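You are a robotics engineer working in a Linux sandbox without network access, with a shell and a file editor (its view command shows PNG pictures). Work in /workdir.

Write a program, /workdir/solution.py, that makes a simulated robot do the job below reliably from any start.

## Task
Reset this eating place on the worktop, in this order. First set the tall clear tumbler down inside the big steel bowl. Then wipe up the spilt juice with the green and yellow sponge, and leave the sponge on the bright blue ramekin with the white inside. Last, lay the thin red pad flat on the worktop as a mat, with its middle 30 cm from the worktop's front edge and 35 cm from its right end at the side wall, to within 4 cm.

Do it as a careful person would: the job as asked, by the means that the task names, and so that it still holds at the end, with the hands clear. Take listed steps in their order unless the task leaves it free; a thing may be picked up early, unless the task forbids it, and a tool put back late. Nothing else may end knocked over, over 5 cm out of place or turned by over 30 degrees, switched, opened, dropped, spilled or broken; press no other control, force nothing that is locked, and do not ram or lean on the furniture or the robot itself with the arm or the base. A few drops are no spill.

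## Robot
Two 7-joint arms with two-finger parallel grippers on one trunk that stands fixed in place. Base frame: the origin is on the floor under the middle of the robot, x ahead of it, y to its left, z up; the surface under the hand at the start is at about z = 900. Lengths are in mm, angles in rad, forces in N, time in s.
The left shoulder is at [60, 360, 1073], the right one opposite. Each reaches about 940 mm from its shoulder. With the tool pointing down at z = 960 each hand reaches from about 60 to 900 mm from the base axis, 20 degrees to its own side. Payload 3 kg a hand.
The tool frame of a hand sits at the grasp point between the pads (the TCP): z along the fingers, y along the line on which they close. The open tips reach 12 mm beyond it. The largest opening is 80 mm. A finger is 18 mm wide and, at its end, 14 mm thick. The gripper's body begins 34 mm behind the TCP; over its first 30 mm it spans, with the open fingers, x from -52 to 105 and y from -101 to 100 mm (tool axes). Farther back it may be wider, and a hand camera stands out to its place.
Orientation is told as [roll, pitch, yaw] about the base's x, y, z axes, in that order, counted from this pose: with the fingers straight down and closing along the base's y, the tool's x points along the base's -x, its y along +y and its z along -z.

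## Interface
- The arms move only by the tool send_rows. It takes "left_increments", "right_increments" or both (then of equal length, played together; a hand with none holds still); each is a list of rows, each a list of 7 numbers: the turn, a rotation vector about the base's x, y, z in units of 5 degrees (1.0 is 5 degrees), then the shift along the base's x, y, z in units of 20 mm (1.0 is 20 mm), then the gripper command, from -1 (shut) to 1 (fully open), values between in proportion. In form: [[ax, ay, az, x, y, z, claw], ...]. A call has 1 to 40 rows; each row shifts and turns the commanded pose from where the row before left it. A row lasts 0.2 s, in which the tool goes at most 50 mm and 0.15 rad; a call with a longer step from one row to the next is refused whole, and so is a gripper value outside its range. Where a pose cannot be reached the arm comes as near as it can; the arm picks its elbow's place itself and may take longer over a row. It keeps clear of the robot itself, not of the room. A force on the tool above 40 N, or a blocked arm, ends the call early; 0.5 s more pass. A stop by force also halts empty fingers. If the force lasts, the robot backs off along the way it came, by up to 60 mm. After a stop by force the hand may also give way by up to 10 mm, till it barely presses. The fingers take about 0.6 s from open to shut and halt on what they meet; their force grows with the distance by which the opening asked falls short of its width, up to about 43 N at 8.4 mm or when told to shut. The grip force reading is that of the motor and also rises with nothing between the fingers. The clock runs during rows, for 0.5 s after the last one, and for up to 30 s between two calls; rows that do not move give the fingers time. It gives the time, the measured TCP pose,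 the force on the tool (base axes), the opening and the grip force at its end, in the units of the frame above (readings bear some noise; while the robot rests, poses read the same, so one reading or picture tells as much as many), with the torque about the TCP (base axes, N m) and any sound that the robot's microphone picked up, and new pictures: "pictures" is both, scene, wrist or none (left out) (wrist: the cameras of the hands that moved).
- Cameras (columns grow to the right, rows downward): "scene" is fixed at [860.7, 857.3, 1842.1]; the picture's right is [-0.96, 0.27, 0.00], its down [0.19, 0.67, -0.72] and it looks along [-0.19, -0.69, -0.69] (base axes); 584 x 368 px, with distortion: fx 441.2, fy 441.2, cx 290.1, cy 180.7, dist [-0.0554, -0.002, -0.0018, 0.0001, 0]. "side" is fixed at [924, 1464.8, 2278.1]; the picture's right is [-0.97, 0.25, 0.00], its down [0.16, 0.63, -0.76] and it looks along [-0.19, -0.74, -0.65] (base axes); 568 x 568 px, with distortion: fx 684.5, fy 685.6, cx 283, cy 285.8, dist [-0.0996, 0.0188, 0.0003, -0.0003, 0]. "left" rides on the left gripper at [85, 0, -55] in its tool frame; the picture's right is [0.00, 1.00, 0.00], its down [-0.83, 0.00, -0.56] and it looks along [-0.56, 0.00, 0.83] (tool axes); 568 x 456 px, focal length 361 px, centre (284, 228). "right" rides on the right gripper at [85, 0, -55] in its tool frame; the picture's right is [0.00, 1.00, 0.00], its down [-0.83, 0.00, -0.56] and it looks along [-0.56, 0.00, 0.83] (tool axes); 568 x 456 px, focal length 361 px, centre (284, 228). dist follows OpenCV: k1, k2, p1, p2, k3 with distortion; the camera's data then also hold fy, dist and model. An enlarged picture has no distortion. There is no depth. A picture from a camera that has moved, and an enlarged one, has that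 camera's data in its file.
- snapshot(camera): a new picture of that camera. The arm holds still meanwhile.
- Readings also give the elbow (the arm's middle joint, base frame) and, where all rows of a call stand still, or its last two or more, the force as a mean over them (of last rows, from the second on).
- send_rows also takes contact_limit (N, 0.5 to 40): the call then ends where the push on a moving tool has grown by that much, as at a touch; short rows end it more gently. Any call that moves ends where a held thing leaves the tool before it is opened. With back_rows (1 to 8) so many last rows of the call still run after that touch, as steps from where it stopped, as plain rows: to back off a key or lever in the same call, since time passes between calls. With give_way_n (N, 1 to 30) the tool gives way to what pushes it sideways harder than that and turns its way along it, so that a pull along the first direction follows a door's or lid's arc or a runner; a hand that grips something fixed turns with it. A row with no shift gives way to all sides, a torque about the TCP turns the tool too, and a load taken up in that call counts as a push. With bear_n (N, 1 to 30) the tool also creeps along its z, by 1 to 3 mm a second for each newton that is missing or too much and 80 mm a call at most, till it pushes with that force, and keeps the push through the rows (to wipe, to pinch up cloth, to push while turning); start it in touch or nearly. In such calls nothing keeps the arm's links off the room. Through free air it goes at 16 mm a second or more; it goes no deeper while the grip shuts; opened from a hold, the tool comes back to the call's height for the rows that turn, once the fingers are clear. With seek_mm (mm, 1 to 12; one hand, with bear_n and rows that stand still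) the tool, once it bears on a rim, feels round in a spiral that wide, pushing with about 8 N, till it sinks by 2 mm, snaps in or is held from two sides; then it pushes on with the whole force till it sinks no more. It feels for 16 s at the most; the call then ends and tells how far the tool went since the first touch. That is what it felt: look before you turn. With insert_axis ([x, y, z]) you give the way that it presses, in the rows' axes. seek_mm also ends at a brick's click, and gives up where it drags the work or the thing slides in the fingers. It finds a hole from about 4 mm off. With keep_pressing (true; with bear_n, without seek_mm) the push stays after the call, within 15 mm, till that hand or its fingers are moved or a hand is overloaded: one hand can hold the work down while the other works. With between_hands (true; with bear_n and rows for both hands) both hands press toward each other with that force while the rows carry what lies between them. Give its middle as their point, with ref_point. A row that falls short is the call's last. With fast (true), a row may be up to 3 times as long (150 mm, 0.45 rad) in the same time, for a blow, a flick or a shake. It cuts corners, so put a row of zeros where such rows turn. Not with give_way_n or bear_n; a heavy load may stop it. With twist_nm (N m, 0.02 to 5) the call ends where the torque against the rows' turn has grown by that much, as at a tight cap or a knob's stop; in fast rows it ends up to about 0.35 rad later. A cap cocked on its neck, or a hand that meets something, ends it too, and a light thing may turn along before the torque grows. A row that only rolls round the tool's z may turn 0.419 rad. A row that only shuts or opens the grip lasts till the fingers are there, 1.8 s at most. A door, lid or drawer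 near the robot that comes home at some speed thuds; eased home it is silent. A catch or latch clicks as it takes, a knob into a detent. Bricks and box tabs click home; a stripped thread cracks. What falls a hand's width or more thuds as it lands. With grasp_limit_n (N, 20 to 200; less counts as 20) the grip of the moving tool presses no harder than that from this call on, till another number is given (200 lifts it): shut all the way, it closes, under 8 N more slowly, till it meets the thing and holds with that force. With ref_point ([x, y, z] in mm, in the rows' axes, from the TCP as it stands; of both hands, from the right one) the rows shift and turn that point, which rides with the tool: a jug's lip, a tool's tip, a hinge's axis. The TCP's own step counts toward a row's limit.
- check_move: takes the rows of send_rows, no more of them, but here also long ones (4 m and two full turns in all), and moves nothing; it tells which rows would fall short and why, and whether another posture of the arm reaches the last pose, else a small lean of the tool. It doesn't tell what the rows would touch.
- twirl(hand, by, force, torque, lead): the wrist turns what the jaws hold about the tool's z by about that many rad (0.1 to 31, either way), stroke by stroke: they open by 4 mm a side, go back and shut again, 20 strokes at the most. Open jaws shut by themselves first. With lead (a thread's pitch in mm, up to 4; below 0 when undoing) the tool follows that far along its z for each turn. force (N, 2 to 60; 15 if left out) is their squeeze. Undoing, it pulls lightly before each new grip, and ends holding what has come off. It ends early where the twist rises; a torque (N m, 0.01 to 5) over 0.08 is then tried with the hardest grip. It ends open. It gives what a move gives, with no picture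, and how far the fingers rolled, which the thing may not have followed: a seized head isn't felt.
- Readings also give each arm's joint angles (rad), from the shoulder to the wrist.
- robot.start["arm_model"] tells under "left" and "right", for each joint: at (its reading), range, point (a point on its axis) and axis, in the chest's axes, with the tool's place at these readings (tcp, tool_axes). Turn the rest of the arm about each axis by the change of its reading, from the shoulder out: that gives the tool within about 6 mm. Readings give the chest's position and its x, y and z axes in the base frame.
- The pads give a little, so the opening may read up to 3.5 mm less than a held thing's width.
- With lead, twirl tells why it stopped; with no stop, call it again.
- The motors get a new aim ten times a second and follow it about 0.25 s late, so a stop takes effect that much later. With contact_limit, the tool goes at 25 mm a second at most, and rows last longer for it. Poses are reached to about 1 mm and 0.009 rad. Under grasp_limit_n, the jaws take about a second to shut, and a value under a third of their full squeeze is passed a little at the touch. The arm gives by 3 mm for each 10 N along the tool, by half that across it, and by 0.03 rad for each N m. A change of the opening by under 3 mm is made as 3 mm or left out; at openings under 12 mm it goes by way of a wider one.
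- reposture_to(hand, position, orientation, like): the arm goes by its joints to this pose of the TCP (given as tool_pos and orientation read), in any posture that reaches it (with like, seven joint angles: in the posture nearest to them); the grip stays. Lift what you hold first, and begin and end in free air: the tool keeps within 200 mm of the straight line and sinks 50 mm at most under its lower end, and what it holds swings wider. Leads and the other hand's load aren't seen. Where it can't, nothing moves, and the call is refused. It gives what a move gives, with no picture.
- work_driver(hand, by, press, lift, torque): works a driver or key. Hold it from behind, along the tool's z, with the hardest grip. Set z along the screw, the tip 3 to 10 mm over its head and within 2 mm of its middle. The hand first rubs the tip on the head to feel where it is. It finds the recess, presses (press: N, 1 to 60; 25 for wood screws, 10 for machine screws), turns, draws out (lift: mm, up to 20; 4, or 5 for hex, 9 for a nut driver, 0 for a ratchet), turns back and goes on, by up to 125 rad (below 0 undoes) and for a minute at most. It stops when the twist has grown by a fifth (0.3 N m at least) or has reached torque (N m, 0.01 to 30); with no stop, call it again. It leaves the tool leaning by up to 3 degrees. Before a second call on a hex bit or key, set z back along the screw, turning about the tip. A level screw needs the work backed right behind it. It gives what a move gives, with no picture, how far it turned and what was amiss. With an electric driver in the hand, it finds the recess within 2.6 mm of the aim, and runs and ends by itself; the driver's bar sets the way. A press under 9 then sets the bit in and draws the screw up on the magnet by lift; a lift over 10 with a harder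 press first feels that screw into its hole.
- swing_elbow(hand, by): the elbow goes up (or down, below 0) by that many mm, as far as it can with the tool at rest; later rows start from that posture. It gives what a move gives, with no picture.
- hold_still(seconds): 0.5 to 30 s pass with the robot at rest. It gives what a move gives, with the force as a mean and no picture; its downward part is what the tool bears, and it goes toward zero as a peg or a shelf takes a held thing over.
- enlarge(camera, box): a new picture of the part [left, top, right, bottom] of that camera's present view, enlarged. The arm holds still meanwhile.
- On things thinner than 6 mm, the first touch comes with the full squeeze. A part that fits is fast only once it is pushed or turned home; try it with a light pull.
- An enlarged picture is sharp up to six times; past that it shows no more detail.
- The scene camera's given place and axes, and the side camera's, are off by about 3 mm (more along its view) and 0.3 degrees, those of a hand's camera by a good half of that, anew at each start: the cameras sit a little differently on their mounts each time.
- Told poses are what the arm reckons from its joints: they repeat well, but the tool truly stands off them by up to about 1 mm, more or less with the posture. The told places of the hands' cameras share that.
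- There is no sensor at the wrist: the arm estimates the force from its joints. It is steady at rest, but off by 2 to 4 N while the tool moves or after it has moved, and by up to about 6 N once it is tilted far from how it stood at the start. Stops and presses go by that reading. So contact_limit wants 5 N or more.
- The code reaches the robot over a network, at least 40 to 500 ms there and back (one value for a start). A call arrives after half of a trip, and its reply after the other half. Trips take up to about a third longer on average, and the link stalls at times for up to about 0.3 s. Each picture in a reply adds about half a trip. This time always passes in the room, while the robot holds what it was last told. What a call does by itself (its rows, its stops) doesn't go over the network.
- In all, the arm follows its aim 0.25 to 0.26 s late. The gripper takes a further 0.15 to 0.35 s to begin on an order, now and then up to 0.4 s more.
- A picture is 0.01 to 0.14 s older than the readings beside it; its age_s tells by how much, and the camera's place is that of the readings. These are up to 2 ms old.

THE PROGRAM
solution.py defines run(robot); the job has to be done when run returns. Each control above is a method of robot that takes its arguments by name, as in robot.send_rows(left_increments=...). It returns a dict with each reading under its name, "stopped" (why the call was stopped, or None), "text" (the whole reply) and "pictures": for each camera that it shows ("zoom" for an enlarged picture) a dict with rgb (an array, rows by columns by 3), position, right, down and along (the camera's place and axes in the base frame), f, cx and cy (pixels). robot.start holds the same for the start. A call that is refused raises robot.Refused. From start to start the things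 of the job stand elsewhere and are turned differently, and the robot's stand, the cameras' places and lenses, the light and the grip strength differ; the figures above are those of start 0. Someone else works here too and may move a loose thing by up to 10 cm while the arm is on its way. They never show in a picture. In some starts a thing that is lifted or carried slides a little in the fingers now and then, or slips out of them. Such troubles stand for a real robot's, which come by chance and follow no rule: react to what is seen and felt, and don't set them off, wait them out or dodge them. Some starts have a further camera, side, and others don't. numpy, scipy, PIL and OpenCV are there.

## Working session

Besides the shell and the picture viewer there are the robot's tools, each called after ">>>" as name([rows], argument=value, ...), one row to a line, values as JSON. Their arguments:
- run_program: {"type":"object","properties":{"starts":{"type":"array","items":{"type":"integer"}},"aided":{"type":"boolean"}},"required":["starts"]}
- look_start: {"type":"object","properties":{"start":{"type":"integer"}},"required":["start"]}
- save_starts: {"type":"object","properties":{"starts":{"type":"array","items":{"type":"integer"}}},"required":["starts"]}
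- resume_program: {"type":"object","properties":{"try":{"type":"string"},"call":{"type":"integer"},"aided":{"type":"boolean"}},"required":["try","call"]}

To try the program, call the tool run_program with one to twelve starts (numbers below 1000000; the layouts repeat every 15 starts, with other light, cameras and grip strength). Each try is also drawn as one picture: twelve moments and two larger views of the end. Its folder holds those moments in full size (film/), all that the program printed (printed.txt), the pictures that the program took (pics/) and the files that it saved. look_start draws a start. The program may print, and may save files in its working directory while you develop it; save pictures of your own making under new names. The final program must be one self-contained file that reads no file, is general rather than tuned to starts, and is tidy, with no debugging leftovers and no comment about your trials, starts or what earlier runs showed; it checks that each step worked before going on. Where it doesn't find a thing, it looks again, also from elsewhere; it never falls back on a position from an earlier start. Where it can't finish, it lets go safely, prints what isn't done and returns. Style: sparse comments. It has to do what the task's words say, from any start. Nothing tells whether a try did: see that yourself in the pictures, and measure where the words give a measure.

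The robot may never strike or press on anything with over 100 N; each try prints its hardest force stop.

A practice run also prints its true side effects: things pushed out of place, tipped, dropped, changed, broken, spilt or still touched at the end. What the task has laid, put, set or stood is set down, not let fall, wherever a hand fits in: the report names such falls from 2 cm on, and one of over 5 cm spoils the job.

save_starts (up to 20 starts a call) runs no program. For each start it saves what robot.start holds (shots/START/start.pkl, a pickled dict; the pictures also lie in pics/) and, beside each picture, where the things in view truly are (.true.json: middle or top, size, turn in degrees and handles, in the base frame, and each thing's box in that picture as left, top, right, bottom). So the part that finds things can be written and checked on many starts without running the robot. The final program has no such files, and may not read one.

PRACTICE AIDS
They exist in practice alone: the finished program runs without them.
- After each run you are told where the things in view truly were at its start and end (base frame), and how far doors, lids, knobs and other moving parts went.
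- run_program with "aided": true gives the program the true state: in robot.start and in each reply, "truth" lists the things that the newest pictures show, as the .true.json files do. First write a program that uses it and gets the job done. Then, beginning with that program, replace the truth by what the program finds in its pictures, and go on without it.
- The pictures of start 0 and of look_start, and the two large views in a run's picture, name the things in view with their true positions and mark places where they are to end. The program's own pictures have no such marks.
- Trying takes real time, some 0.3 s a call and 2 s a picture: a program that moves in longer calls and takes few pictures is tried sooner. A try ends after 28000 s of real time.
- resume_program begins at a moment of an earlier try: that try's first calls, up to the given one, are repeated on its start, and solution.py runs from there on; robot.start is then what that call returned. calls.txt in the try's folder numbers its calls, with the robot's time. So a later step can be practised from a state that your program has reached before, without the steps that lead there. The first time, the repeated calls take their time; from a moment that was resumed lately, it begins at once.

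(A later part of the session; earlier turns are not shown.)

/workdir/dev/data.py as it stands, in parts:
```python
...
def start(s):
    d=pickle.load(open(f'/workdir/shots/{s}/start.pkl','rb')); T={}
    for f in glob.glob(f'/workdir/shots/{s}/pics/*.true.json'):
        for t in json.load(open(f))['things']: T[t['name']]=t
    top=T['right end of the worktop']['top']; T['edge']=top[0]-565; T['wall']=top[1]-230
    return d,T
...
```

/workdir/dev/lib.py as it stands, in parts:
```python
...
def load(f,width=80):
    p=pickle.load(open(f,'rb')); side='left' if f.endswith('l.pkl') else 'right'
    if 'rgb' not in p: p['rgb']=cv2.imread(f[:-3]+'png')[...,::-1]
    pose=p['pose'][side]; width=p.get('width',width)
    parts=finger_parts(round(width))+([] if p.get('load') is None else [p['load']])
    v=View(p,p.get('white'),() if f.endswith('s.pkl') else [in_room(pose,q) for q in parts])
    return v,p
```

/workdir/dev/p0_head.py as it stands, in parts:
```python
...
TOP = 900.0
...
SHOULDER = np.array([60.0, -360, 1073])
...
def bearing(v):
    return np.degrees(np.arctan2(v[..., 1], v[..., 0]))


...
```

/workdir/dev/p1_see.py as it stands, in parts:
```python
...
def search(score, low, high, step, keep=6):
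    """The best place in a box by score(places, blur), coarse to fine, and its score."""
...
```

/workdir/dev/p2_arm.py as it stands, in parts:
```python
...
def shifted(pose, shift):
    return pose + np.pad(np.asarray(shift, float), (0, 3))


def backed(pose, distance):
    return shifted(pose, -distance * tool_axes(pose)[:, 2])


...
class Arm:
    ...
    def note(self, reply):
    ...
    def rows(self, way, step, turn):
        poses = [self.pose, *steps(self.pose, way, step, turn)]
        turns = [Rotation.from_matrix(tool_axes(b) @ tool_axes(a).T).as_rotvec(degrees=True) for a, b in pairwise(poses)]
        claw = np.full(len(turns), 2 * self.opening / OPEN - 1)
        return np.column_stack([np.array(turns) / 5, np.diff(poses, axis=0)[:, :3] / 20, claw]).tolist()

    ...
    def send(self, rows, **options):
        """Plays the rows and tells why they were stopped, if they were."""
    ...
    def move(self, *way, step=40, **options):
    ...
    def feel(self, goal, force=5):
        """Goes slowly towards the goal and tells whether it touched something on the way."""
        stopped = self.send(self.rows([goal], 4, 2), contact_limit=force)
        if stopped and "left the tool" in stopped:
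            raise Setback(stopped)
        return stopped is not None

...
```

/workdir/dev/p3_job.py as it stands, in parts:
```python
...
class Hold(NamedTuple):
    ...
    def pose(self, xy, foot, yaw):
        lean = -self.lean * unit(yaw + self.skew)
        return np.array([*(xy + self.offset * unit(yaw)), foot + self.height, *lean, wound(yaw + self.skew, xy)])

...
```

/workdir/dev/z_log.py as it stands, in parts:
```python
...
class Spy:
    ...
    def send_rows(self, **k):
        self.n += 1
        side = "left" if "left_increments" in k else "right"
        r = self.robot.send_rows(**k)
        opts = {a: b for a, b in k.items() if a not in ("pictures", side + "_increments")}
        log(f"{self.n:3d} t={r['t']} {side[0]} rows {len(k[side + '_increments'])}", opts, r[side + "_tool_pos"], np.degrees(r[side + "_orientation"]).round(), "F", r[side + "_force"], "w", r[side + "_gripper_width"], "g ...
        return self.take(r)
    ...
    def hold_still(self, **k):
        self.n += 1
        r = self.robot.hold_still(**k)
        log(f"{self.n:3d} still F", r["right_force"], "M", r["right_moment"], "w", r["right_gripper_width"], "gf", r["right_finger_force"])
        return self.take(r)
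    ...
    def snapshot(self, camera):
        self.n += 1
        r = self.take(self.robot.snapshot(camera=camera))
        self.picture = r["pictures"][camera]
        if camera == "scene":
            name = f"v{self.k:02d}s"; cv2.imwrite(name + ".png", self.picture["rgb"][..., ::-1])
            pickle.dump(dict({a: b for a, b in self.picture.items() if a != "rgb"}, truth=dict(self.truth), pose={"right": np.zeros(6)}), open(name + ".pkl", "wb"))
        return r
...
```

```bash
cd /workdir; sed -n 140,200p runs/014_start3/log.txt | cut -c1-330; cat runs/014_start3/printed.txt
```

```text
== wipe up the juice
 79 t=134.0 r rows 7 {} [619.8, -176.9, 1212.9] [   0.    1. -175.] F [-0.2, -0.7, -0.8] w 40.2 gf 7.9 el [162.2, -322.9, 1381.0]  
      truth moved sponge [591.0, -184.0, 1142.0] -> [620.0, -176.0, 1211.0] tilt None
 80 picture v15
      look () pad[2.5 1.1] 0.5s
      juice 286 [ 634.7 -209.9]
 81 check 12 every row is in reach
      choose 24 (np.float64(6.0), array([ 595.8, -219. ,  923. ,   29.9,    2.6,  185. ]), 38, None, 'gap', np.float64(29.9)) 0.0s
 82 t=137.8 r rows 12 {} [685.8, -178.9, 983.8] [  -0.   30. -175.] F [0.8, -0.6, -2.4] w 40.2 gf 7.4 el [209.9, -301.0, 1356.9]  
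      truth moved sponge [619.0, -176.0, 1211.0] -> [685.0, -177.0, 982.0] tilt None
 83 t=138.9 r rows 2 {} [686.5, -178.8, 944.7] [   0.   30. -175.] F [1.2, 0.3, -0.1] w 40.2 gf 7.6 el [230.0, -292.0, 1344.1]  
      truth moved sponge [685.0, -177.0, 982.0] -> [686.0, -177.0, 943.0] tilt None
 84 t=140.9 r rows 7 {'contact_limit': 5} [686.8, -178.9, 918.2] [   0.   30. -175.] F [0.6, 0.4, 2.4] w 40.2 gf 7.2 el [242.9, -283.1, 1332.0]  
      truth moved sponge [686.0, -177.0, 943.0] -> [686.0, -177.0, 920.0] tilt None
 85 t=143.6 r rows 21 {'bear_n': 6, 'insert_axis': [0, 0, -1]} [612.6, -189.1, 915.9] [   0.   31. -175.] F [-1.0, -0.2, 1.1] w 40.0 gf 7.1 el [198.7, -283.0, 1357.9] stopped in row 11 (right hand): the force on the tool passed its limit at 40 N (the readings are from after th 
      truth moved sponge [686.0, -177.0, 920.0] -> [611.0, -187.0, 920.0] tilt None
!! stopped in row 11 (right hand): the force on the tool passed its limit at 40 N (the readings are from after the stop); the commanded pose is now the measured one
 86 still F [-1.0, 0.2, 1.1] M [0.18, -0.15, -0.02] w 40.0 gf 6.8
 87 t=147.8 r rows 12 {} [612.8, -188.5, 1143.8] [   0.   30. -175.] F [1.2, -1.2, -2.0] w 40.2 gf 7.8 el [93.1, -375.9, 1398.1]  
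      truth moved sponge [611.0, -186.0, 919.0] -> [612.0, -187.0, 1142.0] tilt None
== wipe up the juice
 88 t=150.2 r rows 9 {} [619.4, -177.7, 1214.2] [   0.    0. -175.] F [0.1, 0.5, -2.3] w 40.2 gf 7.5 el [159.9, -316.9, 1381.0]  
      truth moved sponge [612.0, -187.0, 1142.0] -> [619.0, -177.0, 1212.0] tilt None
 89 picture v16
      look () pad[2.9 1.3] 0.7s
      juice 200 [ 630.5 -220.8]
 90 check 8 every row is in reach
      choose 24 (np.float64(2.0), array([ 602.1, -209.7,  923. ,   29.9,    2.6,  185. ]), 38, None, 'gap', np.float64(38.0)) 0.0s
 91 t=154.7 r rows 14 {} [659.5, -224.4, 983.0] [   0.   30. -175.] F [1.7, 2.3, -1.4] w 40.2 gf 6.8 el [183.9, -301.9, 1369.1]  
      truth moved sponge [619.0, -177.0, 1212.0] -> [659.0, -223.0, 981.0] tilt None
 92 t=155.8 r rows 2 {} [660.4, -226.5, 945.5] [   0.   30. -175.] F [-0.2, 0.3, -1.1] w 40.2 gf 7.2 el [206.1, -291.0, 1357.1]  
      truth moved sponge [659.0, -223.0, 981.0] -> [660.0, -225.0, 944.0] tilt None
 93 t=158.0 r rows 8 {'contact_limit': 5} [660.8, -224.7, 918.5] [  -0.   30. -175.] F [-0.3, 0.6, 1.6] w 40.2 gf 6.9 el [224.1, -288.0, 1346.0]  
      truth moved sponge [660.0, -225.0, 944.0] -> [660.0, -223.0, 920.0] tilt None
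 94 t=159.7 r rows 5 {'bear_n': 6, 'insert_axis': [0, 0, -1]} [604.0, -209.7, 915.5] [  -0.   30. -175.] F [4.4, -1.2, 4.4] w 40.2 gf 7.2 el [190.2, -279.9, 1362.1]  
      truth moved sponge [660.0, -223.0, 920.0] -> [604.0, -208.0, 919.0] tilt None
 95 still F [4.0, -1.0, 4.8] M [0.24, -0.04, 0.17] w 40.2 gf 6.8
 96 t=162.3 r rows 4 {} [601.5, -209.2, 942.8] [  -0.   30. -175.] F [0.3, 1.0, -2.1] w 40.2 gf 8.0 el [168.8, -288.9, 1373.1]  
      truth moved sponge [604.0, -208.0, 919.0] -> [601.0, -208.0, 941.0] tilt None
 97 still F [0.8, 0.2, -2.1] M [0.19, -0.14, 0.01] w 40.2 gf 7.8
 98 t=165.7 r rows 14 {} [601.4, -208.2, 1121.3] [   0.   30. -175.] F [0.8, 0.9, -1.8] w 40.2 gf 7.6 el [105.8, -437.1, 1387.1] stopped in row 9 (right hand): the arm was blocked (forearm on something outside); the commanded pose is now t 
      truth moved sponge [602.0, -208.0, 941.0] -> [601.0, -206.0, 1119.0] tilt None
!! stopped in row 9 (right hand): the arm was blocked (forearm on something outside); the commanded pose is now the measured one
== take the hand clear
 99 still F [0.6, 1.0, -1.9] M [0.16, -0.12, -0.18] w 40.2 gf 7.7
100 t=168.9 r rows 2 {} [600.3, -203.9, 1134.6] [   1.   30. -174.] F [0.7, -0.2, -1.1] w 40.2 gf 7.1 el [97.9, -425.0, 1390.9] stopped in row 2 (right hand): the arm was blocked (forearm on something outside); the commanded pose is now t 
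      truth moved sponge [601.0, -206.0, 1119.0] -> [600.0, -202.0, 1133.0] tilt None
!! stopped in row 2 (right hand): the arm was blocked (forearm on something outside); the commanded pose is now the measured one
101 still F [1.0, 0.7, -0.3] M [0.26, 0.1, 0.0] w 40.2 gf 7.0
102 t=170.8 r rows 1 {} [600.0, -203.5, 1145.1] [   1.   30. -174.] F [-0.6, 0.6, -3.1] w 40.2 gf 6.7 el [96.0, -429.0, 1390.0]  
      truth moved sponge [600.0, -202.0, 1133.0] -> [600.0, -202.0, 1143.0] tilt None
103 t=172.1 swing right el [87.1, -406.2, 1395.1] 
== take the hand clear
104 still F [1.9, 1.2, -1.3] M [0.05, 0.13, -0.12] w 40.2 gf 7.1
105 t=174.1 r rows 1 {} [600.0, -203.5, 1145.1] [   1.   30. -174.] F [1.8, 1.1, -1.3] w 40.2 gf 7.3 el [87.1, -406.2, 1395.1]  
106 t=175.1 swing right el [87.1, -406.2, 1395.1] 
107 check 15 every row is in reach
      choose 100 (np.float64(2.5), array([ 618.2, -210.6,  923. ,  -24.6,  -17.2,   35. ]), 80.0, None, 'gap', np.float64(38.0)) 0.0s
108 t=178.6 r rows 14 {} [607.4, -205.9, 1145.2] [ -3.   9. 125.] F [-0.5, -1.4, -1.6] w 40.2 gf 7.4 el [129.0, -345.1, 1392.2]  
      truth moved sponge [600.0, -202.0, 1143.0] -> [608.0, -205.0, 1143.0] tilt None
109 t=182.1 r rows 14 {} [615.9, -209.1, 1145.2] [ 6. 22. 56.] F [0.2, -0.3, -0.6] w 40.2 gf 7.7 el [214.1, -266.1, 1345.9]  
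wipe up the juice: stopped in row 11 (right hand): the force on the tool passed its limit at 40 N (the readings are from after the stop); the commanded pose is now the measured one
wipe up the juice: stopped in row 10 (right hand): the force on the tool passed its limit at 40 N (the readings are from after the stop); the commanded pose is now the measured one
wipe up the juice: stopped in row 10 (right hand): the force on the tool passed its limit at 40 N (the readings are from after the stop); the commanded pose is now the measured one
wipe up the juice: stopped in row 11 (right hand): the force on the tool passed its limit at 40 N (the readings are from after the stop); the commanded pose is now the measured one
wipe up the juice: stopped in row 9 (right hand): the arm was blocked (forearm on something outside); the commanded pose is now the measured one
take the hand clear: stopped in row 2 (right hand): the arm was blocked (forearm on something outside); the commanded pose is now the measured one
Not done: wipe up the juice; leave the sponge on the ramekin; lay the pad in its place
```

```bash
cd /workdir; grep -H "elbow min" runs/01[2-4]_start*/log.txt; python3 - <<'E'
import re,glob
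for f in sorted(glob.glob('runs/014_start*/log.txt')):
    prev=None
    for l in open(f):
        m=re.search(r' r rows (\d+) .*?\} (\[[^\]]*\]) (\[[^\]]*\]).* el (\[[^\]]*\])',l) 
        s=re.search(r'swing right el (\[[^\]]*\])',l)
        if m:
            el=eval(m.group(4))
            if el[1]<-385: print(f[5:17],l.split()[0],'rows',m.group(1),m.group(2),m.group(3),prev,'->',el)
            prev=el
        elif s:
            el=eval(s.group(1))
            if prev and prev[1]<-385: print('     swing',el)
            prev=el
E
```

```text
runs/012_start10/log.txt:elbow min y -404.1
runs/012_start15/log.txt:elbow min y -395.0
runs/012_start23/log.txt:elbow min y -396.3
runs/012_start28/log.txt:elbow min y -398.1
runs/012_start3/log.txt:elbow min y -397.8
runs/012_start5/log.txt:elbow min y -400.1
runs/014_start10/log.txt:elbow min y -402.9
runs/014_start11/log.txt:elbow min y -393.9
runs/014_start12/log.txt:elbow min y -425.1
runs/014_start14/log.txt:elbow min y -368.8
runs/014_start24/log.txt:elbow min y -389.1
runs/014_start3/log.txt:elbow min y -437.1
runs/014_start38/log.txt:elbow min y -381.1
runs/014_start4/log.txt:elbow min y -401.9
runs/014_start6/log.txt:elbow min y -381.0
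runs/014_start7/log.txt:elbow min y -372.0
014_start10/ 78 rows 13 [503.8, -414.5, 1189.4] [-0. -0. 40.] [237.2, -260.0, 1329.0] -> [23.0, -402.9, 1395.1]
     swing [23.0, -402.9, 1395.1]
014_start10/ 91 rows 9 [518.0, -411.6, 1189.0] [-0. -0. 57.] [283.8, -290.1, 1300.1] -> [37.0, -390.1, 1397.1]
014_start11/ 12 rows 14 [838.4, -312.4, 1149.6] [-14.  28. 155.] [281.1, -370.0, 1312.8] -> [271.0, -393.9, 1320.0]
     swing [268.8, -370.1, 1324.0]
014_start12/ 79 rows 13 [446.3, -332.3, 1189.0] [  0.   0. -10.] [248.1, -230.0, 1306.1] -> [-23.9, -425.1, 1382.1]
     swing [-23.9, -425.1, 1382.1]
014_start12/ 83 rows 6 [475.8, -355.7, 1075.7] [-0.  0.  3.] [-23.9, -425.1, 1382.1] -> [15.1, -422.0, 1391.0]
     swing [13.0, -385.1, 1395.1]
014_start12/ 93 rows 5 [445.1, -358.9, 1189.5] [ 0. -0.  3.] [43.1, -377.2, 1399.1] -> [-35.1, -389.0, 1383.9]
014_start12/ 105 rows 9 [451.2, -359.7, 1188.9] [0. 0. 3.] [132.1, -350.0, 1391.2] -> [-28.1, -388.0, 1386.0]
014_start24/ 15 rows 3 [772.8, -352.6, 1042.9] [  -0.   35. -180.] [221.8, -384.0, 1354.9] -> [237.2, -386.1, 1346.0]
014_start24/ 16 rows 12 [799.1, -353.1, 1006.0] [ -0.  35. 180.] [237.2, -386.1, 1346.0] -> [270.1, -389.1, 1322.0]
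014_start24/ 18 rows 1 [799.1, -353.2, 1006.1] [   0.   35. -180.] [270.1, -389.1, 1322.0] -> [270.0, -387.8, 1322.0]
014_start24/ 20 rows 3 [799.4, -353.1, 1035.8] [   0.   35. -180.] [270.0, -387.8, 1322.0] -> [258.8, -388.2, 1331.0]
014_start3/l 98 rows 14 [601.4, -208.2, 1121.3] [   0.   30. -175.] [168.8, -288.9, 1373.1] -> [105.8, -437.1, 1387.1]
014_start3/l 100 rows 2 [600.3, -203.9, 1134.6] [   1.   30. -174.] [105.8, -437.1, 1387.1] -> [97.9, -425.0, 1390.9]
014_start3/l 102 rows 1 [600.0, -203.5, 1145.1] [   1.   30. -174.] [97.9, -425.0, 1390.9] -> [96.0, -429.0, 1390.0]
     swing [87.1, -406.2, 1395.1]
014_start3/l 105 rows 1 [600.0, -203.5, 1145.1] [   1.   30. -174.] [87.1, -406.2, 1395.1] -> [87.1, -406.2, 1395.1]
     swing [87.1, -406.2, 1395.1]
014_start4/l 13 rows 6 [839.9, -292.8, 1064.4] [  -1.   35. -175.] [271.0, -384.0, 1321.0] -> [286.0, -398.0, 1305.0]
     swing [284.2, -375.0, 1309.8]
014_start4/l 86 rows 13 [483.3, -360.1, 1189.6] [ 0. -0.  0.] [220.2, -258.8, 1338.9] -> [4.1, -401.9, 1391.9]
014_start4/l 89 rows 6 [514.4, -356.8, 1076.3] [-0.  0. -7.] [4.1, -401.9, 1391.9] -> [51.9, -386.1, 1397.8]
014_start4/l 98 rows 7 [483.9, -353.0, 1188.3] [ 0.  0. -7.] [138.3, -353.0, 1389.9] -> [5.1, -394.1, 1393.0]
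```

View /workdir/runs/014_start3/film.png

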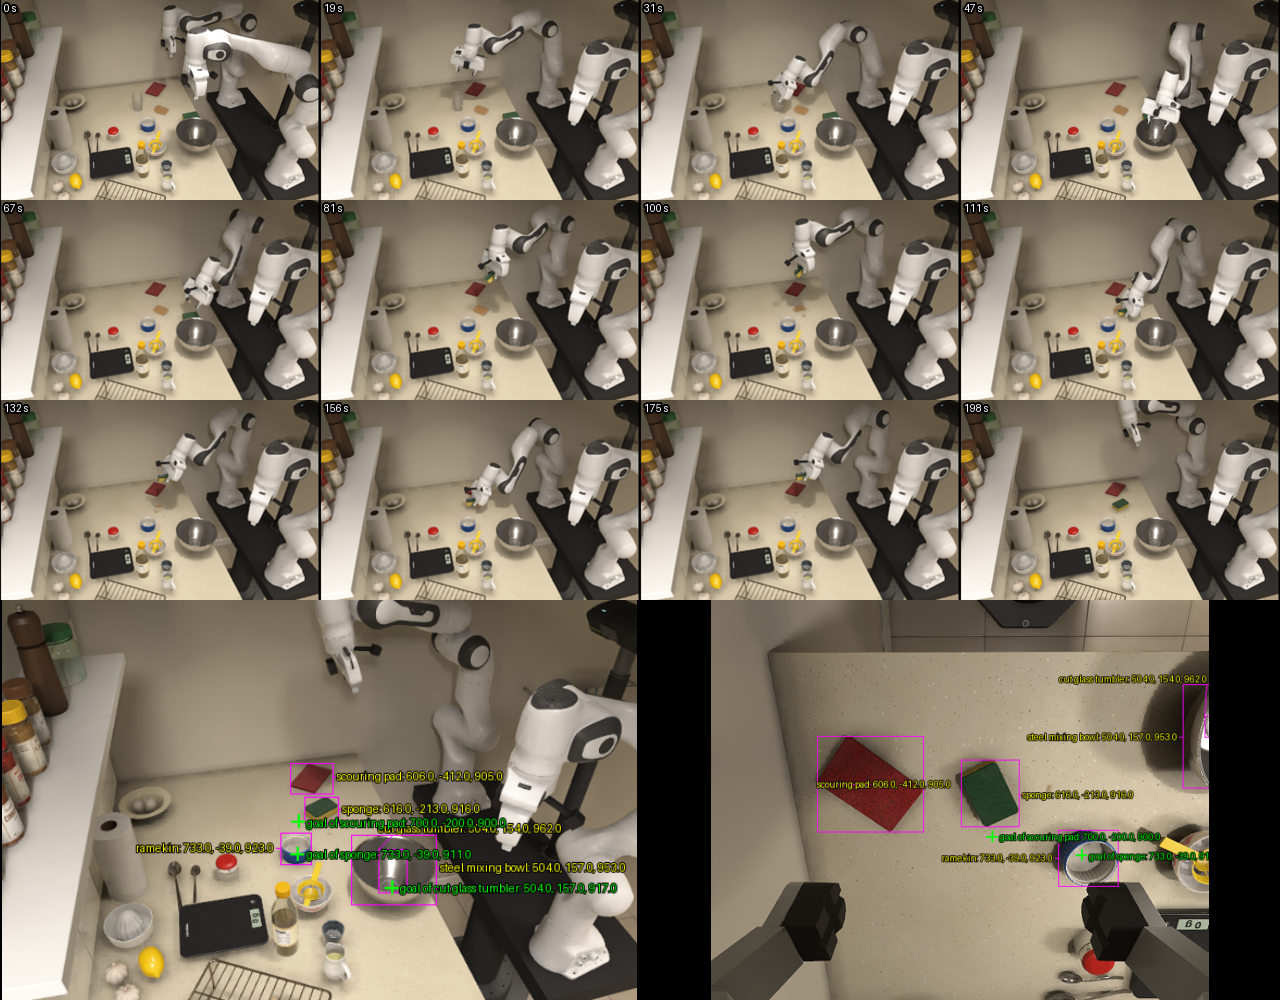

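```bash
cd /workdir; sed -n 92,100p runs/014_start3/calls.txt | cut -c1-200; python3 - <<'E'
import pickle,numpy as np
s=pickle.load(open('shots/3/start.pkl','rb'))
print(s.keys())
m=s['arm_model']['right']
print(m)
E
cat > dev/e8.py <<'E'


def run(robot):
    np.set_printoptions(suppress=True, precision=2, linewidth=220)
    robot.start["pictures"] = robot.snapshot(camera="right")["pictures"]
    arm = Arm(robot, "right")
    arm.opening = 38
    def show(tag, r): print(tag, r["t"], r["right_tool_pos"], "el", r["right_elbow"], "q", np.array(r["right_joint angles"]), r["stopped"] or ""); arm.note(r); return r
    r = show("start", robot.hold_still(seconds=0.5))
    def rise(dz, n):
        for k in range(n):
            r = show("row", robot.send_rows(right_increments=[[0, 0, 0, 0, 0, dz / 20, -0.05]] * 2, pictures="none"))
        return r
    def fix(r):
        q = np.array(r["right_joint angles"]); like = q.copy()
        b = np.radians(bearing(backed(arm.pose, 207)[:3] - SHOULDER))
        like[0], like[2] = b, 0
        return show("repo", robot.reposture_to(hand="right", position=r["right_tool_pos"], orientation=r["right_orientation"], like=like.tolist()))
    r = rise(25, 3)
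    r = fix(r)
    r = rise(25, 1)
    r = fix(r)
    r = rise(-25, 3)
    r = rise(25, 4)
    r = fix(r)
    r = fix(r)
E
cat dev/p0_head.py dev/p1_see.py dev/p2_arm.py dev/e8.py > solution.py
```

```text
92 155.8 s send_rows
93 158.0 s send_rows
94 159.7 s send_rows
95 160.8 s hold_still
96 162.3 s send_rows
97 163.4 s hold_still
98 165.7 s send_rows
99 166.9 s hold_still
100 168.9 s send_rows
dict_keys(['stopped', 'text', 't', 'left_tool_pos', 'left_orientation', 'left_force', 'left_moment', 'left_gripper_width', 'left_finger_force', 'left_joint angles', 'left_elbow', 'right_tool_pos', 'right_orientation', 'right_force', 'right_moment', 'right_gripper_width', 'right_finger_force', 'right_joint angles', 'right_elbow', 'chest position', 'chest axes', 'pictures', 'arm_model'])
{'at': [0.01449, -0.29793, -0.02601, 2.01411, -0.00454, 1.42576, -0.00768], 'range': [[-2.86234, 2.86234], [-1.72788, 1.72788], [-2.86234, 2.86234], [0.10472, 3.03687], [-2.86234, 2.86234], [-0.57596, 3.12414], [-3.64774, 2.07694]], 'point': [[60.0, -360.0, 0.0], [60.0, -360.0, 0.0], [-32.7, -361.3, 302.1], [46.1, -362.4, 326.3], [438.0, -366.6, 352.2], [438.0, -366.6, 352.2], [526.0, -367.2, 245.2]], 'axis': [[0.0, 0.0, 1.0], [-0.0145, 0.9999, 0.0], [-0.2934, -0.0043, 0.956], [0.0104, 0.9999, 0.0077], [0.9894, -0.0092, -0.145], [0.0097, 1.0, 0.0031], [-0.0004, 0.0031, -1.0]], 'slides': [False, False, False, False, False, False, False], 'tcp': [525.9, -366.8, 145.2], 'tool_axes': [[-1.0, 0.0021, 0.0004], [0.0021, 1.0, 0.0031], [-0.0004, 0.0031, -1.0]]}
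```

>>> resume_program(try="014_start3", call=97, aided=true)

```text
start 3: the program ran to its end; ended at 183 s after 17 calls; force stops 4, the hardest at 40 N; side effects: sponge is still touched; picture: runs/016_start3/film.png
truly, at the start (base frame, mm): cut glass tumbler middle [764.0, -226.0, 959.0], turned -38.0 degrees; steel mixing bowl middle [504.0, 157.0, 953.0], turned -179.0 degrees; sponge middle [461.0, -49.0, 916.0]; ramekin middle [733.0, -39.0, 923.0], turned -170.0 degrees; scouring pad middle [606.0, -412.0, 905.0], turned -128.0 degrees; right end of the worktop top [965.0, -320.0, 900.0], turned -90.0 degrees; oil bottle cap middle [820.0, 285.0, 1113.0], turned -80.0 degrees; yellow egg separator middle [720.0, 138.0, 944.0], turned -115.0 degrees; oil bottle middle [820.0, 285.0, 1009.0], turned -80.0 degrees; clean floral bowl middle [730.0, 160.0, 928.0], turned -90.0 degrees; salt pot middle [700.0, 285.0, 920.0], turned -90.0 degrees; lemon juice jug middle [715.0, 395.0, 940.0], turned 110.0 degrees
truly, at the end (base frame, mm): cut glass tumbler middle [504.0, 154.0, 962.0], turned 0.0 degrees; steel mixing bowl middle [504.0, 157.0, 953.0], turned -179.0 degrees; sponge middle [602.0, -207.0, 1190.0]; ramekin middle [733.0, -39.0, 923.0], turned -170.0 degrees; scouring pad middle [606.0, -412.0, 905.0], turned -128.0 degrees; right end of the worktop top [965.0, -320.0, 900.0], turned -90.0 degrees; yellow egg separator middle [720.0, 138.0, 944.0], turned -115.0 degrees
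truly, parts that move: dial turns from 0 (shut) to 355 (open) degrees: 0 at the start, 0 to 0 on the way, 0 at the end; kitchen scale tare button slides from 0 (shut) to 2 (open) mm: -0 at the start, -0 to -0 on the way, -0 at the end
start 164.8 [602.1, -209.1, 942.1] el [168.7, -287.0, 1372.0] q [ 1.02  0.19 -0.73  2.49  0.   -0.   -2.89] 
row 165.9 [602.3, -209.6, 992.7] el [142.9, -328.0, 1387.1] q [ 1.32  0.04 -1.08  2.47 -0.35  0.15 -2.64] 
row 167.0 [602.2, -208.3, 1042.9] el [126.8, -386.1, 1392.2] q [ 1.29 -0.15 -1.04  2.41 -0.63  0.34 -2.46] 
row 168.9 [601.9, -208.2, 1092.1] el [112.9, -423.0, 1389.0] q [ 1.28 -0.29 -0.99  2.35 -0.69  0.52 -2.44] 
repo 171.3 [601.8, -207.5, 1091.9] el [92.0, -362.0, 1397.9] q [ 0.47 -0.16 -0.2   2.38 -0.32  0.42 -2.69] 
row 172.3 [601.9, -207.9, 1141.4] el [75.0, -370.9, 1398.9] q [ 0.49 -0.23 -0.2   2.31 -0.27  0.56 -2.74] 
repo 174.2 [602.1, -208.2, 1141.1] el [72.2, -359.8, 1399.1] q [ 0.33 -0.22 -0.05  2.31 -0.21  0.55 -2.79] 
row 175.2 [601.8, -207.5, 1091.5] el [90.1, -353.8, 1398.1] q [ 0.32 -0.16 -0.04  2.38 -0.26  0.41 -2.74] 
row 176.2 [601.7, -207.6, 1042.2] el [114.9, -346.3, 1395.0] q [ 0.29 -0.08 -0.04  2.44 -0.33  0.28 -2.67] 
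row 177.3 [601.7, -208.5, 991.5] el [147.0, -339.1, 1387.0] q [ 0.27  0.02 -0.04  2.46 -0.48  0.16 -2.54] 
row 178.3 [601.6, -207.6, 1041.4] el [115.3, -345.9, 1395.0] q [ 0.29 -0.08 -0.03  2.44 -0.32  0.28 -2.68] 
row 179.4 [601.6, -207.7, 1092.1] el [90.0, -353.9, 1397.8] q [ 0.31 -0.16 -0.04  2.38 -0.25  0.42 -2.75] 
row 180.4 [601.4, -208.2, 1141.2] el [71.2, -360.0, 1398.9] q [ 0.33 -0.22 -0.04  2.31 -0.21  0.55 -2.79] 
row 181.5 [601.9, -207.9, 1191.3] el [59.9, -364.0, 1399.9] q [ 0.34 -0.26 -0.05  2.22 -0.18  0.68 -2.81] 
repo 182.3 [601.9, -208.0, 1191.2] el [59.9, -364.0, 1399.9] q [ 0.34 -0.26 -0.05  2.22 -0.18  0.67 -2.81] 
repo 183.2 [601.9, -207.9, 1191.2] el [59.9, -364.0, 1399.9] q [ 0.34 -0.26 -0.05  2.22 -0.18  0.67 -2.81]
```

```bash
cd /workdir; cat > dev/t_fk.py <<'E'
import pickle,numpy as np
from scipy.spatial.transform import Rotation as R
from scipy.optimize import minimize
np.set_printoptions(suppress=True,precision=2,linewidth=200)
m=pickle.load(open('/workdir/shots/3/start.pkl','rb'))['arm_model']['right']
def fk(q):
    P=np.array(m['point']+[m['tcp']],float); A=np.array(m['axis'],float); T=np.array(m['tool_axes']).T
    for k in range(7):
        r=R.from_rotvec(A[k]/np.linalg.norm(A[k])*(q[k]-m['at'][k]))
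        P[k+1:]=P[k]+r.apply(P[k+1:]-P[k]); A[k+1:]=r.apply(A[k+1:]) if k<6 else A[k+1:]; T=r.as_matrix()@T
    return P[-1]+[0,0,1073],T,P[3]+[0,0,1073]
def unwound(q):
    p,T,_=fk(q); w=p-207*T[:,2]; like=np.array(q); like[0]=np.arctan2(w[1]+360,w[0]-60); like[2]=0
    c=lambda x:np.r_[(fk(x)[0]-p)/300,R.from_matrix(fk(x)[1]@T.T).as_rotvec()]
    return minimize(lambda x:((x-like)**2).sum(),q,constraints=dict(type='eq',fun=c),method='SLSQP').x
if __name__=='__main__':
  for q in ([1.02,.19,-.73,2.49,0,0,-2.89],[1.32,.04,-1.08,2.47,-.35,.15,-2.64],[1.29,-.15,-1.04,2.41,-.63,.34,-2.46],[1.28,-.29,-.99,2.35,-.69,.52,-2.44],[.8,.6,-.5,1.8,.3,.9,-1],[.8,.3,-.35,2.2,.2,1.0,-1]):
    q=np.array(q); u=unwound(q); print(fk(q)[0],fk(q)[2],'->',u,fk(u)[2],'mid dev',fk((q+u)/2)[0]-fk(q)[0])
E
python3 dev/t_fk.py
```

```text
[ 603.39 -210.02  942.33] [ 169.67 -286.54 1371.73] -> [ 0.66  0.16 -0.45  2.47 -0.5   0.02 -2.5 ] [ 178.53 -313.55 1373.76] mid dev [ 0.86  1.56 -1.05]
[ 601.35 -210.65  990.83] [ 143.2  -328.22 1387.21] -> [ 0.28  0.02 -0.05  2.46 -0.47  0.16 -2.55] [ 146.68 -339.74 1387.24] mid dev [-0.51  0.14 -3.28]
[ 601.57 -206.4  1043.07] [ 126.66 -385.46 1391.7 ] -> [ 0.34 -0.08 -0.08  2.44 -0.34  0.28 -2.67] [ 114.82 -347.59 1394.73] mid dev [ 0.28  0.36 10.62]
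[ 601.76 -210.07 1092.76] [ 112.55 -424.84 1388.75] -> [ 0.4  -0.17 -0.13  2.38 -0.28  0.42 -2.72] [  90.38 -358.88 1398.18] mid dev [-1.75  0.28 17.18]
[ 660.02 -145.59  880.69] [ 254.3  -216.72 1292.96] -> [ 0.48  0.54 -0.14  1.81  0.04  0.87 -0.84] [ 271.76 -263.07 1301.98] mid dev [-1.88 -1.55 -5.53]
[ 489.76 -138.94  875.79] [ 196.93 -259.65 1352.01] -> [ 0.48  0.28 -0.02  2.2   0.09  0.99 -0.92] [ 209.24 -284.94 1353.65] mid dev [-0.82 -0.42 -1.85]
```

```bash
cd /workdir; grep -n "== lay" -A3 runs/014_start7/log.txt runs/014_start11/log.txt | cut -c1-160; cat runs/015*/printed.txt
cat > dev/e9.py <<'E'


def run(robot):
    np.set_printoptions(suppress=True, precision=1, linewidth=220)
    robot.start["pictures"] = robot.snapshot(camera="right")["pictures"]
    arm = Arm(robot, "right")
    def pad():
        r = robot.snapshot(camera="right")
        t = [t for t in r["truth"] if t["name"] == "scouring pad"]
        return (np.array(t[0]["centre"]), t[0]["yaw"]) if t else None
    arm.move(shifted(arm.pose, [0, 0, 100]))
    arm.move(np.array([600., -330, 1250, 0, 0, 45]))
    ends = [np.array([770., -250]), np.array([560., -420]), np.array([740., -400]), np.array([600., -230]), np.array([760., -260]), np.array([560., -400])]
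    for yaw, force, step, deeper in ((45, 0, 5, 1.5), (45, 3, 5, 0), (45, 0, 5, 0.7), (110, 0, 5, 1.5), (110, 3, 5, 0)):
      for end in ends:
        c, y0 = pad(); shift = end - c[:2]
        arm.opening = 20
        p = np.array([c[0], c[1], TOP + 21, 0, 0, yaw])
        arm.move(shifted(p, [0, 0, 100]), shifted(p, [0, 0, 12]))
        arm.feel(shifted(p, [0, 0, -4]))
        z = arm.pose[2] - p[2]
        a = shifted(arm.pose, [0, 0, -deeper])
        if deeper: arm.send(arm.rows([a], step, 5))
        s = arm.send(arm.rows([shifted(a, [*shift, 0])], step, 5), **(dict(bear_n=force, insert_axis=[0, 0, -1]) if force else dict(contact_limit=14)))
        r = robot.hold_still(seconds=0.5); went = arm.pose[:2] - p[:2]; z2 = arm.pose[2] - p[2]
        arm.move(shifted(arm.pose, [0, 0, 30]), shifted(arm.pose, [0, 0, 170]))
        c2, y2 = pad()
        print(yaw, "N", force, "step", step, "deeper", deeper, "touch", round(z, 1), round(z2, 1), "F", r["right_force"], "want", shift, "went", went, "moved", (c2 - c)[:2], y2 - y0, (s or "")[:70])
E
cat dev/p0_head.py dev/p1_see.py dev/p2_arm.py dev/e9.py > solution.py
```

```text
runs/014_start7/log.txt:163:== lay the pad in its place
runs/014_start7/log.txt-164-100 t=187.0 r rows 11 {} [582.7, -240.2, 1190.0] [   0.    0. -160.] F [-0.5, -0.9, 0.7] w 71.7 gf 0.2 el [111.0, -340.9, 1395.0]  
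runs/014_start7/log.txt-165-101 picture v20
runs/014_start7/log.txt-166-      look ('pad',) pad[0.1 0.1] 0.6s
--
runs/014_start7/log.txt:183:== lay the pad in its place
runs/014_start7/log.txt-184-113 t=214.9 r rows 9 {} [557.7, -315.3, 1188.5] [ -0.   0. 126.] F [-1.1, 0.2, 0.8] w 79.9 gf 0.1 el [77.0, -344.1, 1399.0]  
runs/014_start7/log.txt-185-114 picture v22
runs/014_start7/log.txt-186-      look ('pad',) pad[0.3 0.9] 0.7s
--
runs/014_start11/log.txt:128:== lay the pad in its place
runs/014_start11/log.txt-129- 78 t=161.4 r rows 11 {} [614.9, -407.3, 1188.8] [-0. -0. 70.] F [-0.5, -0.6, 0.0] w 71.9 gf 0.1 el [135.2, -367.1, 1391.0]  
runs/014_start11/log.txt-130- 79 picture v18
runs/014_start11/log.txt-131-      look ('pad',) ramekin[-0.3 -6.4] pad[-0.5 -2.2] sponge[-2.1 -5.4] 0.6s
20 0 N 6 step 5 deeper 0 touch -0.2 F [-0.7, -1.1, 3.9] went [49.3 43.7] moved [45. 37.] 0.0 stopped in row 16
20 0 N 6 step 5 deeper 0 touch -0.4 F [0.6, 1.5, 7.3] went [-61.2 -57. ] moved [-52. -52.] 0.0 
20 0 N 3 step 10 deeper 0 touch -0.2 F [-2.1, 0.7, 0.2] went [151.4 145.3] moved [74. 64.] 0.0 
20 0 N 3 step 10 deeper 0 touch -0.5 F [-0.2, 1.1, 0.8] went [-82.6 -69.5] moved [-48. -47.] 0.0 
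20 0 N 3 step 5 deeper 0 touch -0.5 F [-0.7, 0.6, 2.3] went [126.4 130.3] moved [116. 116.] 0.0 
20 0 N 3 step 5 deeper 0 touch -0.9 F [0.3, 1.0, 2.5] went [-151.7 -139.3] moved [-138. -130.] 0.0 
20 0 N 0 step 10 deeper 1.5 touch -0.5 F [-0.6, -0.1, 1.0] went [64.1 62.2] moved [43. 34.] 0.0 stopped in row 12
20 0 N 0 step 10 deeper 1.5 touch -0.6 F [-0.9, -0.5, 1.8] went [-56.5 -41.6] moved [-35. -30.] 0.0 
20 0 N 0 step 5 deeper 1.5 touch -1.1 F [-0.4, -0.9, 1.8] went [139.7 137.1] moved [129. 122.] 0.0 
20 0 N 0 step 5 deeper 1.5 touch -0.8 F [0.3, 0.7, 1.3] went [-151.4 -135.5] moved [-128. -120.] 0.0 
50 0 N 6 step 10 deeper 0 touch -0.1 F [-0.9, -0.2, 0.7] went [58.7 57.6] moved [41. 36.] 0.0 stopped in row 11
50 0 N 6 step 10 deeper 0 touch -0.4 F [0.1, 1.8, 6.6] went [-62.7 -49.6] moved [-43. -40.] 0.0 
20 30 N 6 step 10 deeper 0 touch -0.2 F [-2.5, -2.9, 5.1] went [140.4 140. ] moved [115. 111.] 0.0 
20 30 N 6 step 10 deeper 0 touch -0.3 F [0.8, 2.2, 6.1] went [-135.  -121.6] moved [-108. -104.] 0.0 
20 0 N 0 step 10 deeper 3 touch 0.0 F [-0.5, -0.5, 1.6] went [54.4 54.7] moved [38. 32.] 1.0 stopped in row 11
20 0 N 0 step 10 deeper 3 touch -0.6 F [0.1, 0.6, 3.8] went [-65.  -48.3] moved [-45. -38.] -1.0 
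```

>>> resume_program(try="014_start11", call=79, aided=true)

```text
start 11: the program ran to its end; ended at 751 s after 249 calls; force stops 0; side effects: none; picture: runs/017_start11/film.png
truly, at the start (base frame, mm): cut glass tumbler middle [889.0, -309.0, 959.0], turned -7.0 degrees; steel mixing bowl middle [615.0, 205.0, 953.0], turned 83.0 degrees; sponge middle [553.0, -23.0, 916.0]; ramekin middle [801.0, -28.0, 923.0], turned -127.0 degrees; scouring pad middle [641.0, -410.0, 905.0], turned -43.0 degrees; right end of the worktop top [1065.0, -320.0, 900.0], turned -90.0 degrees; oil bottle cap middle [920.0, 285.0, 1113.0], turned -80.0 degrees; yellow egg separator middle [820.0, 138.0, 944.0], turned -115.0 degrees
truly, at the end (base frame, mm): cut glass tumbler middle [619.0, 204.0, 962.0], turned 35.0 degrees; steel mixing bowl middle [615.0, 205.0, 953.0], turned 83.0 degrees; sponge middle [802.0, -27.0, 962.0]; ramekin middle [801.0, -28.0, 923.0], turned -127.0 degrees; scouring pad middle [588.0, -383.0, 905.0], turned -44.0 degrees; right end of the worktop top [1065.0, -320.0, 900.0], turned -90.0 degrees
truly, parts that move: dial turns from 0 (shut) to 355 (open) degrees: 0 at the start, 0 to 0 on the way, 0 at the end; kitchen scale tare button slides from 0 (shut) to 2 (open) mm: -0 at the start, -0 to -0 on the way, -0 at the end
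2.0, 3.0] want [-121.  167.] went [-122.2  168.8] moved [-98. 145.] 0.0 
45 N 3 step 5 deeper 0 touch -0.8 -1.9 F [-1.9, 0.5, 4.4] want [137.  -8.] went [136.9  -9.1] moved [120.  -5.] 0.0 
45 N 3 step 5 deeper 0 touch -0.4 -2.3 F [1.0, 2.0, 3.3] want [-183. -143.] went [-183.  -141.5] moved [-154. -125.] 0.0 
45 N 0 step 5 deeper 0.7 touch -0.5 -1.5 F [0.5, 0.3, 1.4] want [181. 132.] went [180.  129.7] moved [151. 104.] -1.0 
45 N 0 step 5 deeper 0.7 touch -0.1 -1.0 F [-0.8, 1.4, 0.4] want [-180. -142.] went [-178.7 -143.2] moved [-130. -110.] 0.0 
45 N 0 step 5 deeper 0.7 touch -0.2 -0.9 F [-0.3, -1.3, 0.8] want [130. -12.] went [128.4 -11.3] moved [100.  -7.] 0.0 
45 N 0 step 5 deeper 0.7 touch 0.1 -0.2 F [1.2, -0.1, 1.7] want [-110.  165.] went [-111.9  163.3] moved [-80. 122.] 0.0 
45 N 0 step 5 deeper 0.7 touch -0.2 -0.7 F [-1.0, 0.7, 0.6] want [130.  13.] went [129.   13.6] moved [96. 12.] 0.0 
45 N 0 step 5 deeper 0.7 touch 0.0 -0.2 F [0.5, -0.4, -0.5] want [-166. -139.] went [-167.2 -140.8] moved [-124. -108.] 1.0 
110 N 0 step 5 deeper 1.5 touch -0.2 -1.5 F [-0.8, -0.3, 1.8] want [168. 119.] went [167.2 117. ] moved [144.  99.] -1.0 
110 N 0 step 5 deeper 1.5 touch 0.0 -0.6 F [1.3, -0.4, 0.5] want [-186. -150.] went [-187.8 -148.3] moved [-153. -126.] 1.0 
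110 N 0 step 5 deeper 1.5 touch -0.1 -1.1 F [-1.0, 0.3, 0.4] want [147.  -4.] went [146.3  -3. ] moved [109.  -5.] -1.0 
110 N 0 step 5 deeper 1.5 touch -0.5 -1.5 F [-0.6, -0.2, 2.2] want [-102.  171.] went [-100.4  172.2] moved [-78. 147.] 0.0 
110 N 0 step 5 deeper 1.5 touch 0.1 -1.4 F [0.1, 0.6, 1.8] want [136.  -6.] went [137.1  -5.9] moved [113.  -5.] 0.0 
110 N 0 step 5 deeper 1.5 touch -0.3 -1.5 F [0.2, 0.6, 1.6] want [-177. -141.] went [-174.1 -142.9] moved [-139. -121.] 0.0 
110 N 3 step 5 deeper 0 touch -0.6 -1.8 F [-0.9, -1.4, 2.3] want [172. 130.] went [171.6 131.9] moved [150. 112.] 0.0 
110 N 3 step 5 deeper 0 touch -0.3 -2.3 F [0.0, 1.5, 3.2] want [-188. -152.] went [-185.7 -152.5] moved [-152. -132.] 0.0 
110 N 3 step 5 deeper 0 touch -0.2 -2.1 F [-1.0, -0.8, 2.3] want [144.   0.] went [145.5  -0.7] moved [115.  -2.] 0.0 
110 N 3 step 5 deeper 0 touch -0.9 -2.3 F [1.3, -1.9, 2.7] want [-111.  172.] went [-110.4  172.2] moved [-95. 156.] 0.0 
110 N 3 step 5 deeper 0 touch -0.1 -2.3 F [-2.2, 1.3, 4.6] want [144. -14.] went [145.  -14.4] moved [119. -13.] 0.0 
110 N 3 step 5 deeper 0 touch -0.4 -2.0 F [2.5, 1.2, 3.4] want [-175. -141.] went [-174.8 -139.8] moved [-147. -124.] 0.0
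```

```bash
cd /workdir; head -12 runs/017_start11/printed.txt; grep -c stopped runs/017_start11/printed.txt
```

```text
45 N 0 step 5 deeper 1.5 touch -0.8 -1.7 F [-0.2, -1.5, 1.9] want [129. 160.] went [130.5 160.2] moved [123. 146.] -1.0 
45 N 0 step 5 deeper 1.5 touch -1.3 -2.0 F [1.6, 1.0, 3.7] want [-204. -156.] went [-203.  -155.9] moved [-177. -142.] 1.0 
45 N 0 step 5 deeper 1.5 touch -0.3 -1.5 F [-0.9, 1.1, 1.0] want [153.   6.] went [152.1   5.9] moved [131.   6.] 0.0 
45 N 0 step 5 deeper 1.5 touch 0.0 -0.9 F [0.1, -0.8, 0.1] want [-118.  170.] went [-117.4  168. ] moved [-99. 146.] -1.0 
45 N 0 step 5 deeper 1.5 touch 0.1 -1.1 F [-0.3, -0.8, 1.5] want [141.  -6.] went [142.2  -5.7] moved [123.  -2.] 1.0 
45 N 0 step 5 deeper 1.5 touch -0.1 -0.9 F [0.8, 1.9, 0.7] want [-182. -144.] went [-183.3 -145.2] moved [-149. -122.] 0.0 
45 N 3 step 5 deeper 0 touch -0.9 -1.7 F [-1.1, -2.5, 2.2] want [177. 128.] went [175.3 127.9] moved [154. 108.] 0.0 
45 N 3 step 5 deeper 0 touch -0.8 -1.8 F [0.0, 1.8, 2.8] want [-187. -150.] went [-187.1 -148.3] moved [-161. -132.] 0.0 
45 N 3 step 5 deeper 0 touch -0.9 -1.9 F [-1.3, -0.6, 3.5] want [154.   2.] went [155.1   3.7] moved [135.   5.] 0.0 
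45 N 3 step 5 deeper 0 touch -0.4 -2.0 F [0.2, -2.0, 3.0] want [-121.  167.] went [-122.2  168.8] moved [-98. 145.] 0.0 
45 N 3 step 5 deeper 0 touch -0.8 -1.9 F [-1.9, 0.5, 4.4] want [137.  -8.] went [136.9  -9.1] moved [120.  -5.] 0.0 
45 N 3 step 5 deeper 0 touch -0.4 -2.3 F [1.0, 2.0, 3.3] want [-183. -143.] went [-183.  -141.5] moved [-154. -125.] 0.0 
0
```

```bash
cd /workdir; grep -n "== leave" -A42 runs/014_start4/log.txt | sed 's/el \[[^]]*\]//' | cut -c1-210; ls runs/014_start4/*.png
```

```text
103:== leave the sponge on the ramekin
104- 64 t=116.8 r rows 12 {} [704.4, -4.4, 1207.7] [-11.   4. 139.] F [0.9, -1.1, -0.4] w 40.0 gf 7.0   
105-      truth moved sponge [675.0, -185.0, 1205.0] -> [709.0, -6.0, 1200.0] tilt None
106- 65 picture v14
107-      look ('ramekin',) ramekin[1.  2.4] 0.8s
108- 66 check 9 every row is in reach
109-      choose 119 (np.float64(1.0), array([751. ,  22.4, 969. ,   2.6,  14.8,  80. ]), 72, None, 'gap', np.float64(9.4)) 0.7s
110- 67 t=122.6 r rows 14 {} [736.9, 11.0, 1145.8] [ -0. -15.  80.] F [0.9, -0.7, 0.9] w 40.0 gf 7.1   
111-      truth moved sponge [709.0, -6.0, 1199.0] -> [737.0, 9.0, 1136.0] tilt None
112- 68 t=123.8 r rows 2 {} [750.3, 18.9, 1087.6] [  0. -15.  80.] F [0.8, -0.7, -1.0] w 40.0 gf 7.0   
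113-      truth moved sponge [737.0, 9.0, 1136.0] -> [750.0, 17.0, 1078.0] tilt None
114- 69 picture v15
115-      look ('ramekin',) ramekin[2.1 0.9] 0.8s
116- 70 t=126.6 r rows 5 {} [752.6, 20.3, 1004.2] [  0. -15.  80.] F [-0.5, -0.6, -1.4] w 40.0 gf 7.0   
117-      truth moved sponge [750.0, 17.0, 1077.0] -> [752.0, 18.0, 995.0] tilt None
118- 71 t=127.5 r rows 1 {} [751.5, 21.3, 990.8] [  0. -15.  80.] F [1.2, 0.6, 0.9] w 40.0 gf 6.6   
119-      truth moved sponge [752.0, 18.0, 995.0] -> [751.0, 19.0, 981.0] tilt None
120- 72 t=130.2 r rows 9 {'contact_limit': 5} [752.4, 21.2, 963.0] [ -0. -15.  80.] F [-0.4, -1.0, 3.0] w 40.0 gf 7.3  stopped in row 9 (right hand): the force on the tool changed by as much as was asked; the c
121-      truth moved sponge [751.0, 19.0, 981.0] -> [752.0, 19.0, 960.0] tilt None
122-      truth moved yellow egg separator [770.0, 138.0, 944.0] -> [770.0, 139.0, 949.0] tilt 10
123- 73 picture v16l
124-      confirm ramekin None 0.0
125-      confirm ramekin [-6.6 -0.9] 0.27
126- 75 t=132.4 r rows 1 {} [752.2, 20.9, 960.9] [ -0. -15.  80.] F [0.8, -0.4, 0.3] w 72.0 gf 0.1   
127-      truth moved sponge [752.0, 19.0, 960.0] -> [752.0, 16.0, 967.0] tilt None
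128-      truth moved yellow egg separator [770.0, 139.0, 949.0] -> [770.0, 138.0, 944.0] tilt 0
129- 76 t=134.1 r rows 5 {} [752.5, 20.7, 1021.3] [ -0. -15.  80.] F [2.0, 0.1, -0.8] w 72.0 gf 0.1   
130- 77 t=136.2 r rows 6 {} [718.7, -54.2, 1183.1] [-4. -4. 80.] F [1.0, -1.4, -1.2] w 72.0 gf 0.0   
131- 78 picture v17
132-      look ('sponge',) bowl[2.3 3.3] 0.7s
133- 79 t=139.3 r rows 7 {} [668.8, -85.4, 1258.4] [-3. -5. 59.] F [1.1, 0.6, -0.6] w 72.0 gf 0.0   
134- 80 picture v18
135-      look ('sponge',) bowl[2.7 3.7] 0.6s
136- 81 t=144.0 r rows 14 {} [519.7, -260.4, 1339.7] [-0. 15. -0.] F [1.1, -0.2, -0.2] w 72.0 gf 0.1   
137- 82 t=144.9 r rows 1 {} [520.3, -259.7, 1340.7] [-0. 15. -0.] F [1.2, -1.4, -0.7] w 72.0 gf 0.0   
138- 83 picture v19
139-      look ('sponge',) ramekin[ 3.4 -5.5] pad[-0.7 -2. ] 0.6s
140- 84 t=148.5 r rows 9 {} [539.2, -19.9, 1318.8] [ 0. 10.  0.] F [-0.5, -1.4, -0.1] w 72.0 gf 0.0   
141- 85 picture v20
142-      look ('sponge',) bowl[-1.  -0.3] pad[-0.8 -0.2] sponge[ 2.7 -2.5] 0.6s
143-== lay the pad in its place
144- 86 t=152.8 r rows 13 {} [483.3, -360.1, 1189.6] [ 0. -0.  0.] F [1.3, -1.0, -1.5] w 72.0 gf 0.1   
145- 87 picture v21
runs/014_start4/film.png
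runs/014_start4/v01.png
runs/014_start4/v02.png
runs/014_start4/v03.png
runs/014_start4/v04.png
runs/014_start4/v05.png
runs/014_start4/v06.png
runs/014_start4/v07.png
runs/014_start4/v08l.png
runs/014_start4/v08s.png
runs/014_start4/v09.png
runs/014_start4/v10.png
runs/014_start4/v11.png
runs/014_start4/v12.png
runs/014_start4/v13.png
runs/014_start4/v14.png
runs/014_start4/v15.png
runs/014_start4/v16l.png
runs/014_start4/v16s.png
runs/014_start4/v17.png
runs/014_start4/v18.png
runs/014_start4/v19.png
runs/014_start4/v20.png
runs/014_start4/v21.png
runs/014_start4/v22.png
runs/014_start4/v23.png
runs/014_start4/v24.png
runs/014_start4/v25.png
runs/014_start4/v26.png
runs/014_start4/v27.png
runs/014_start4/v28.png
runs/014_start4/v29.png
runs/014_start4/v30.png
runs/014_start4/v31.png
```

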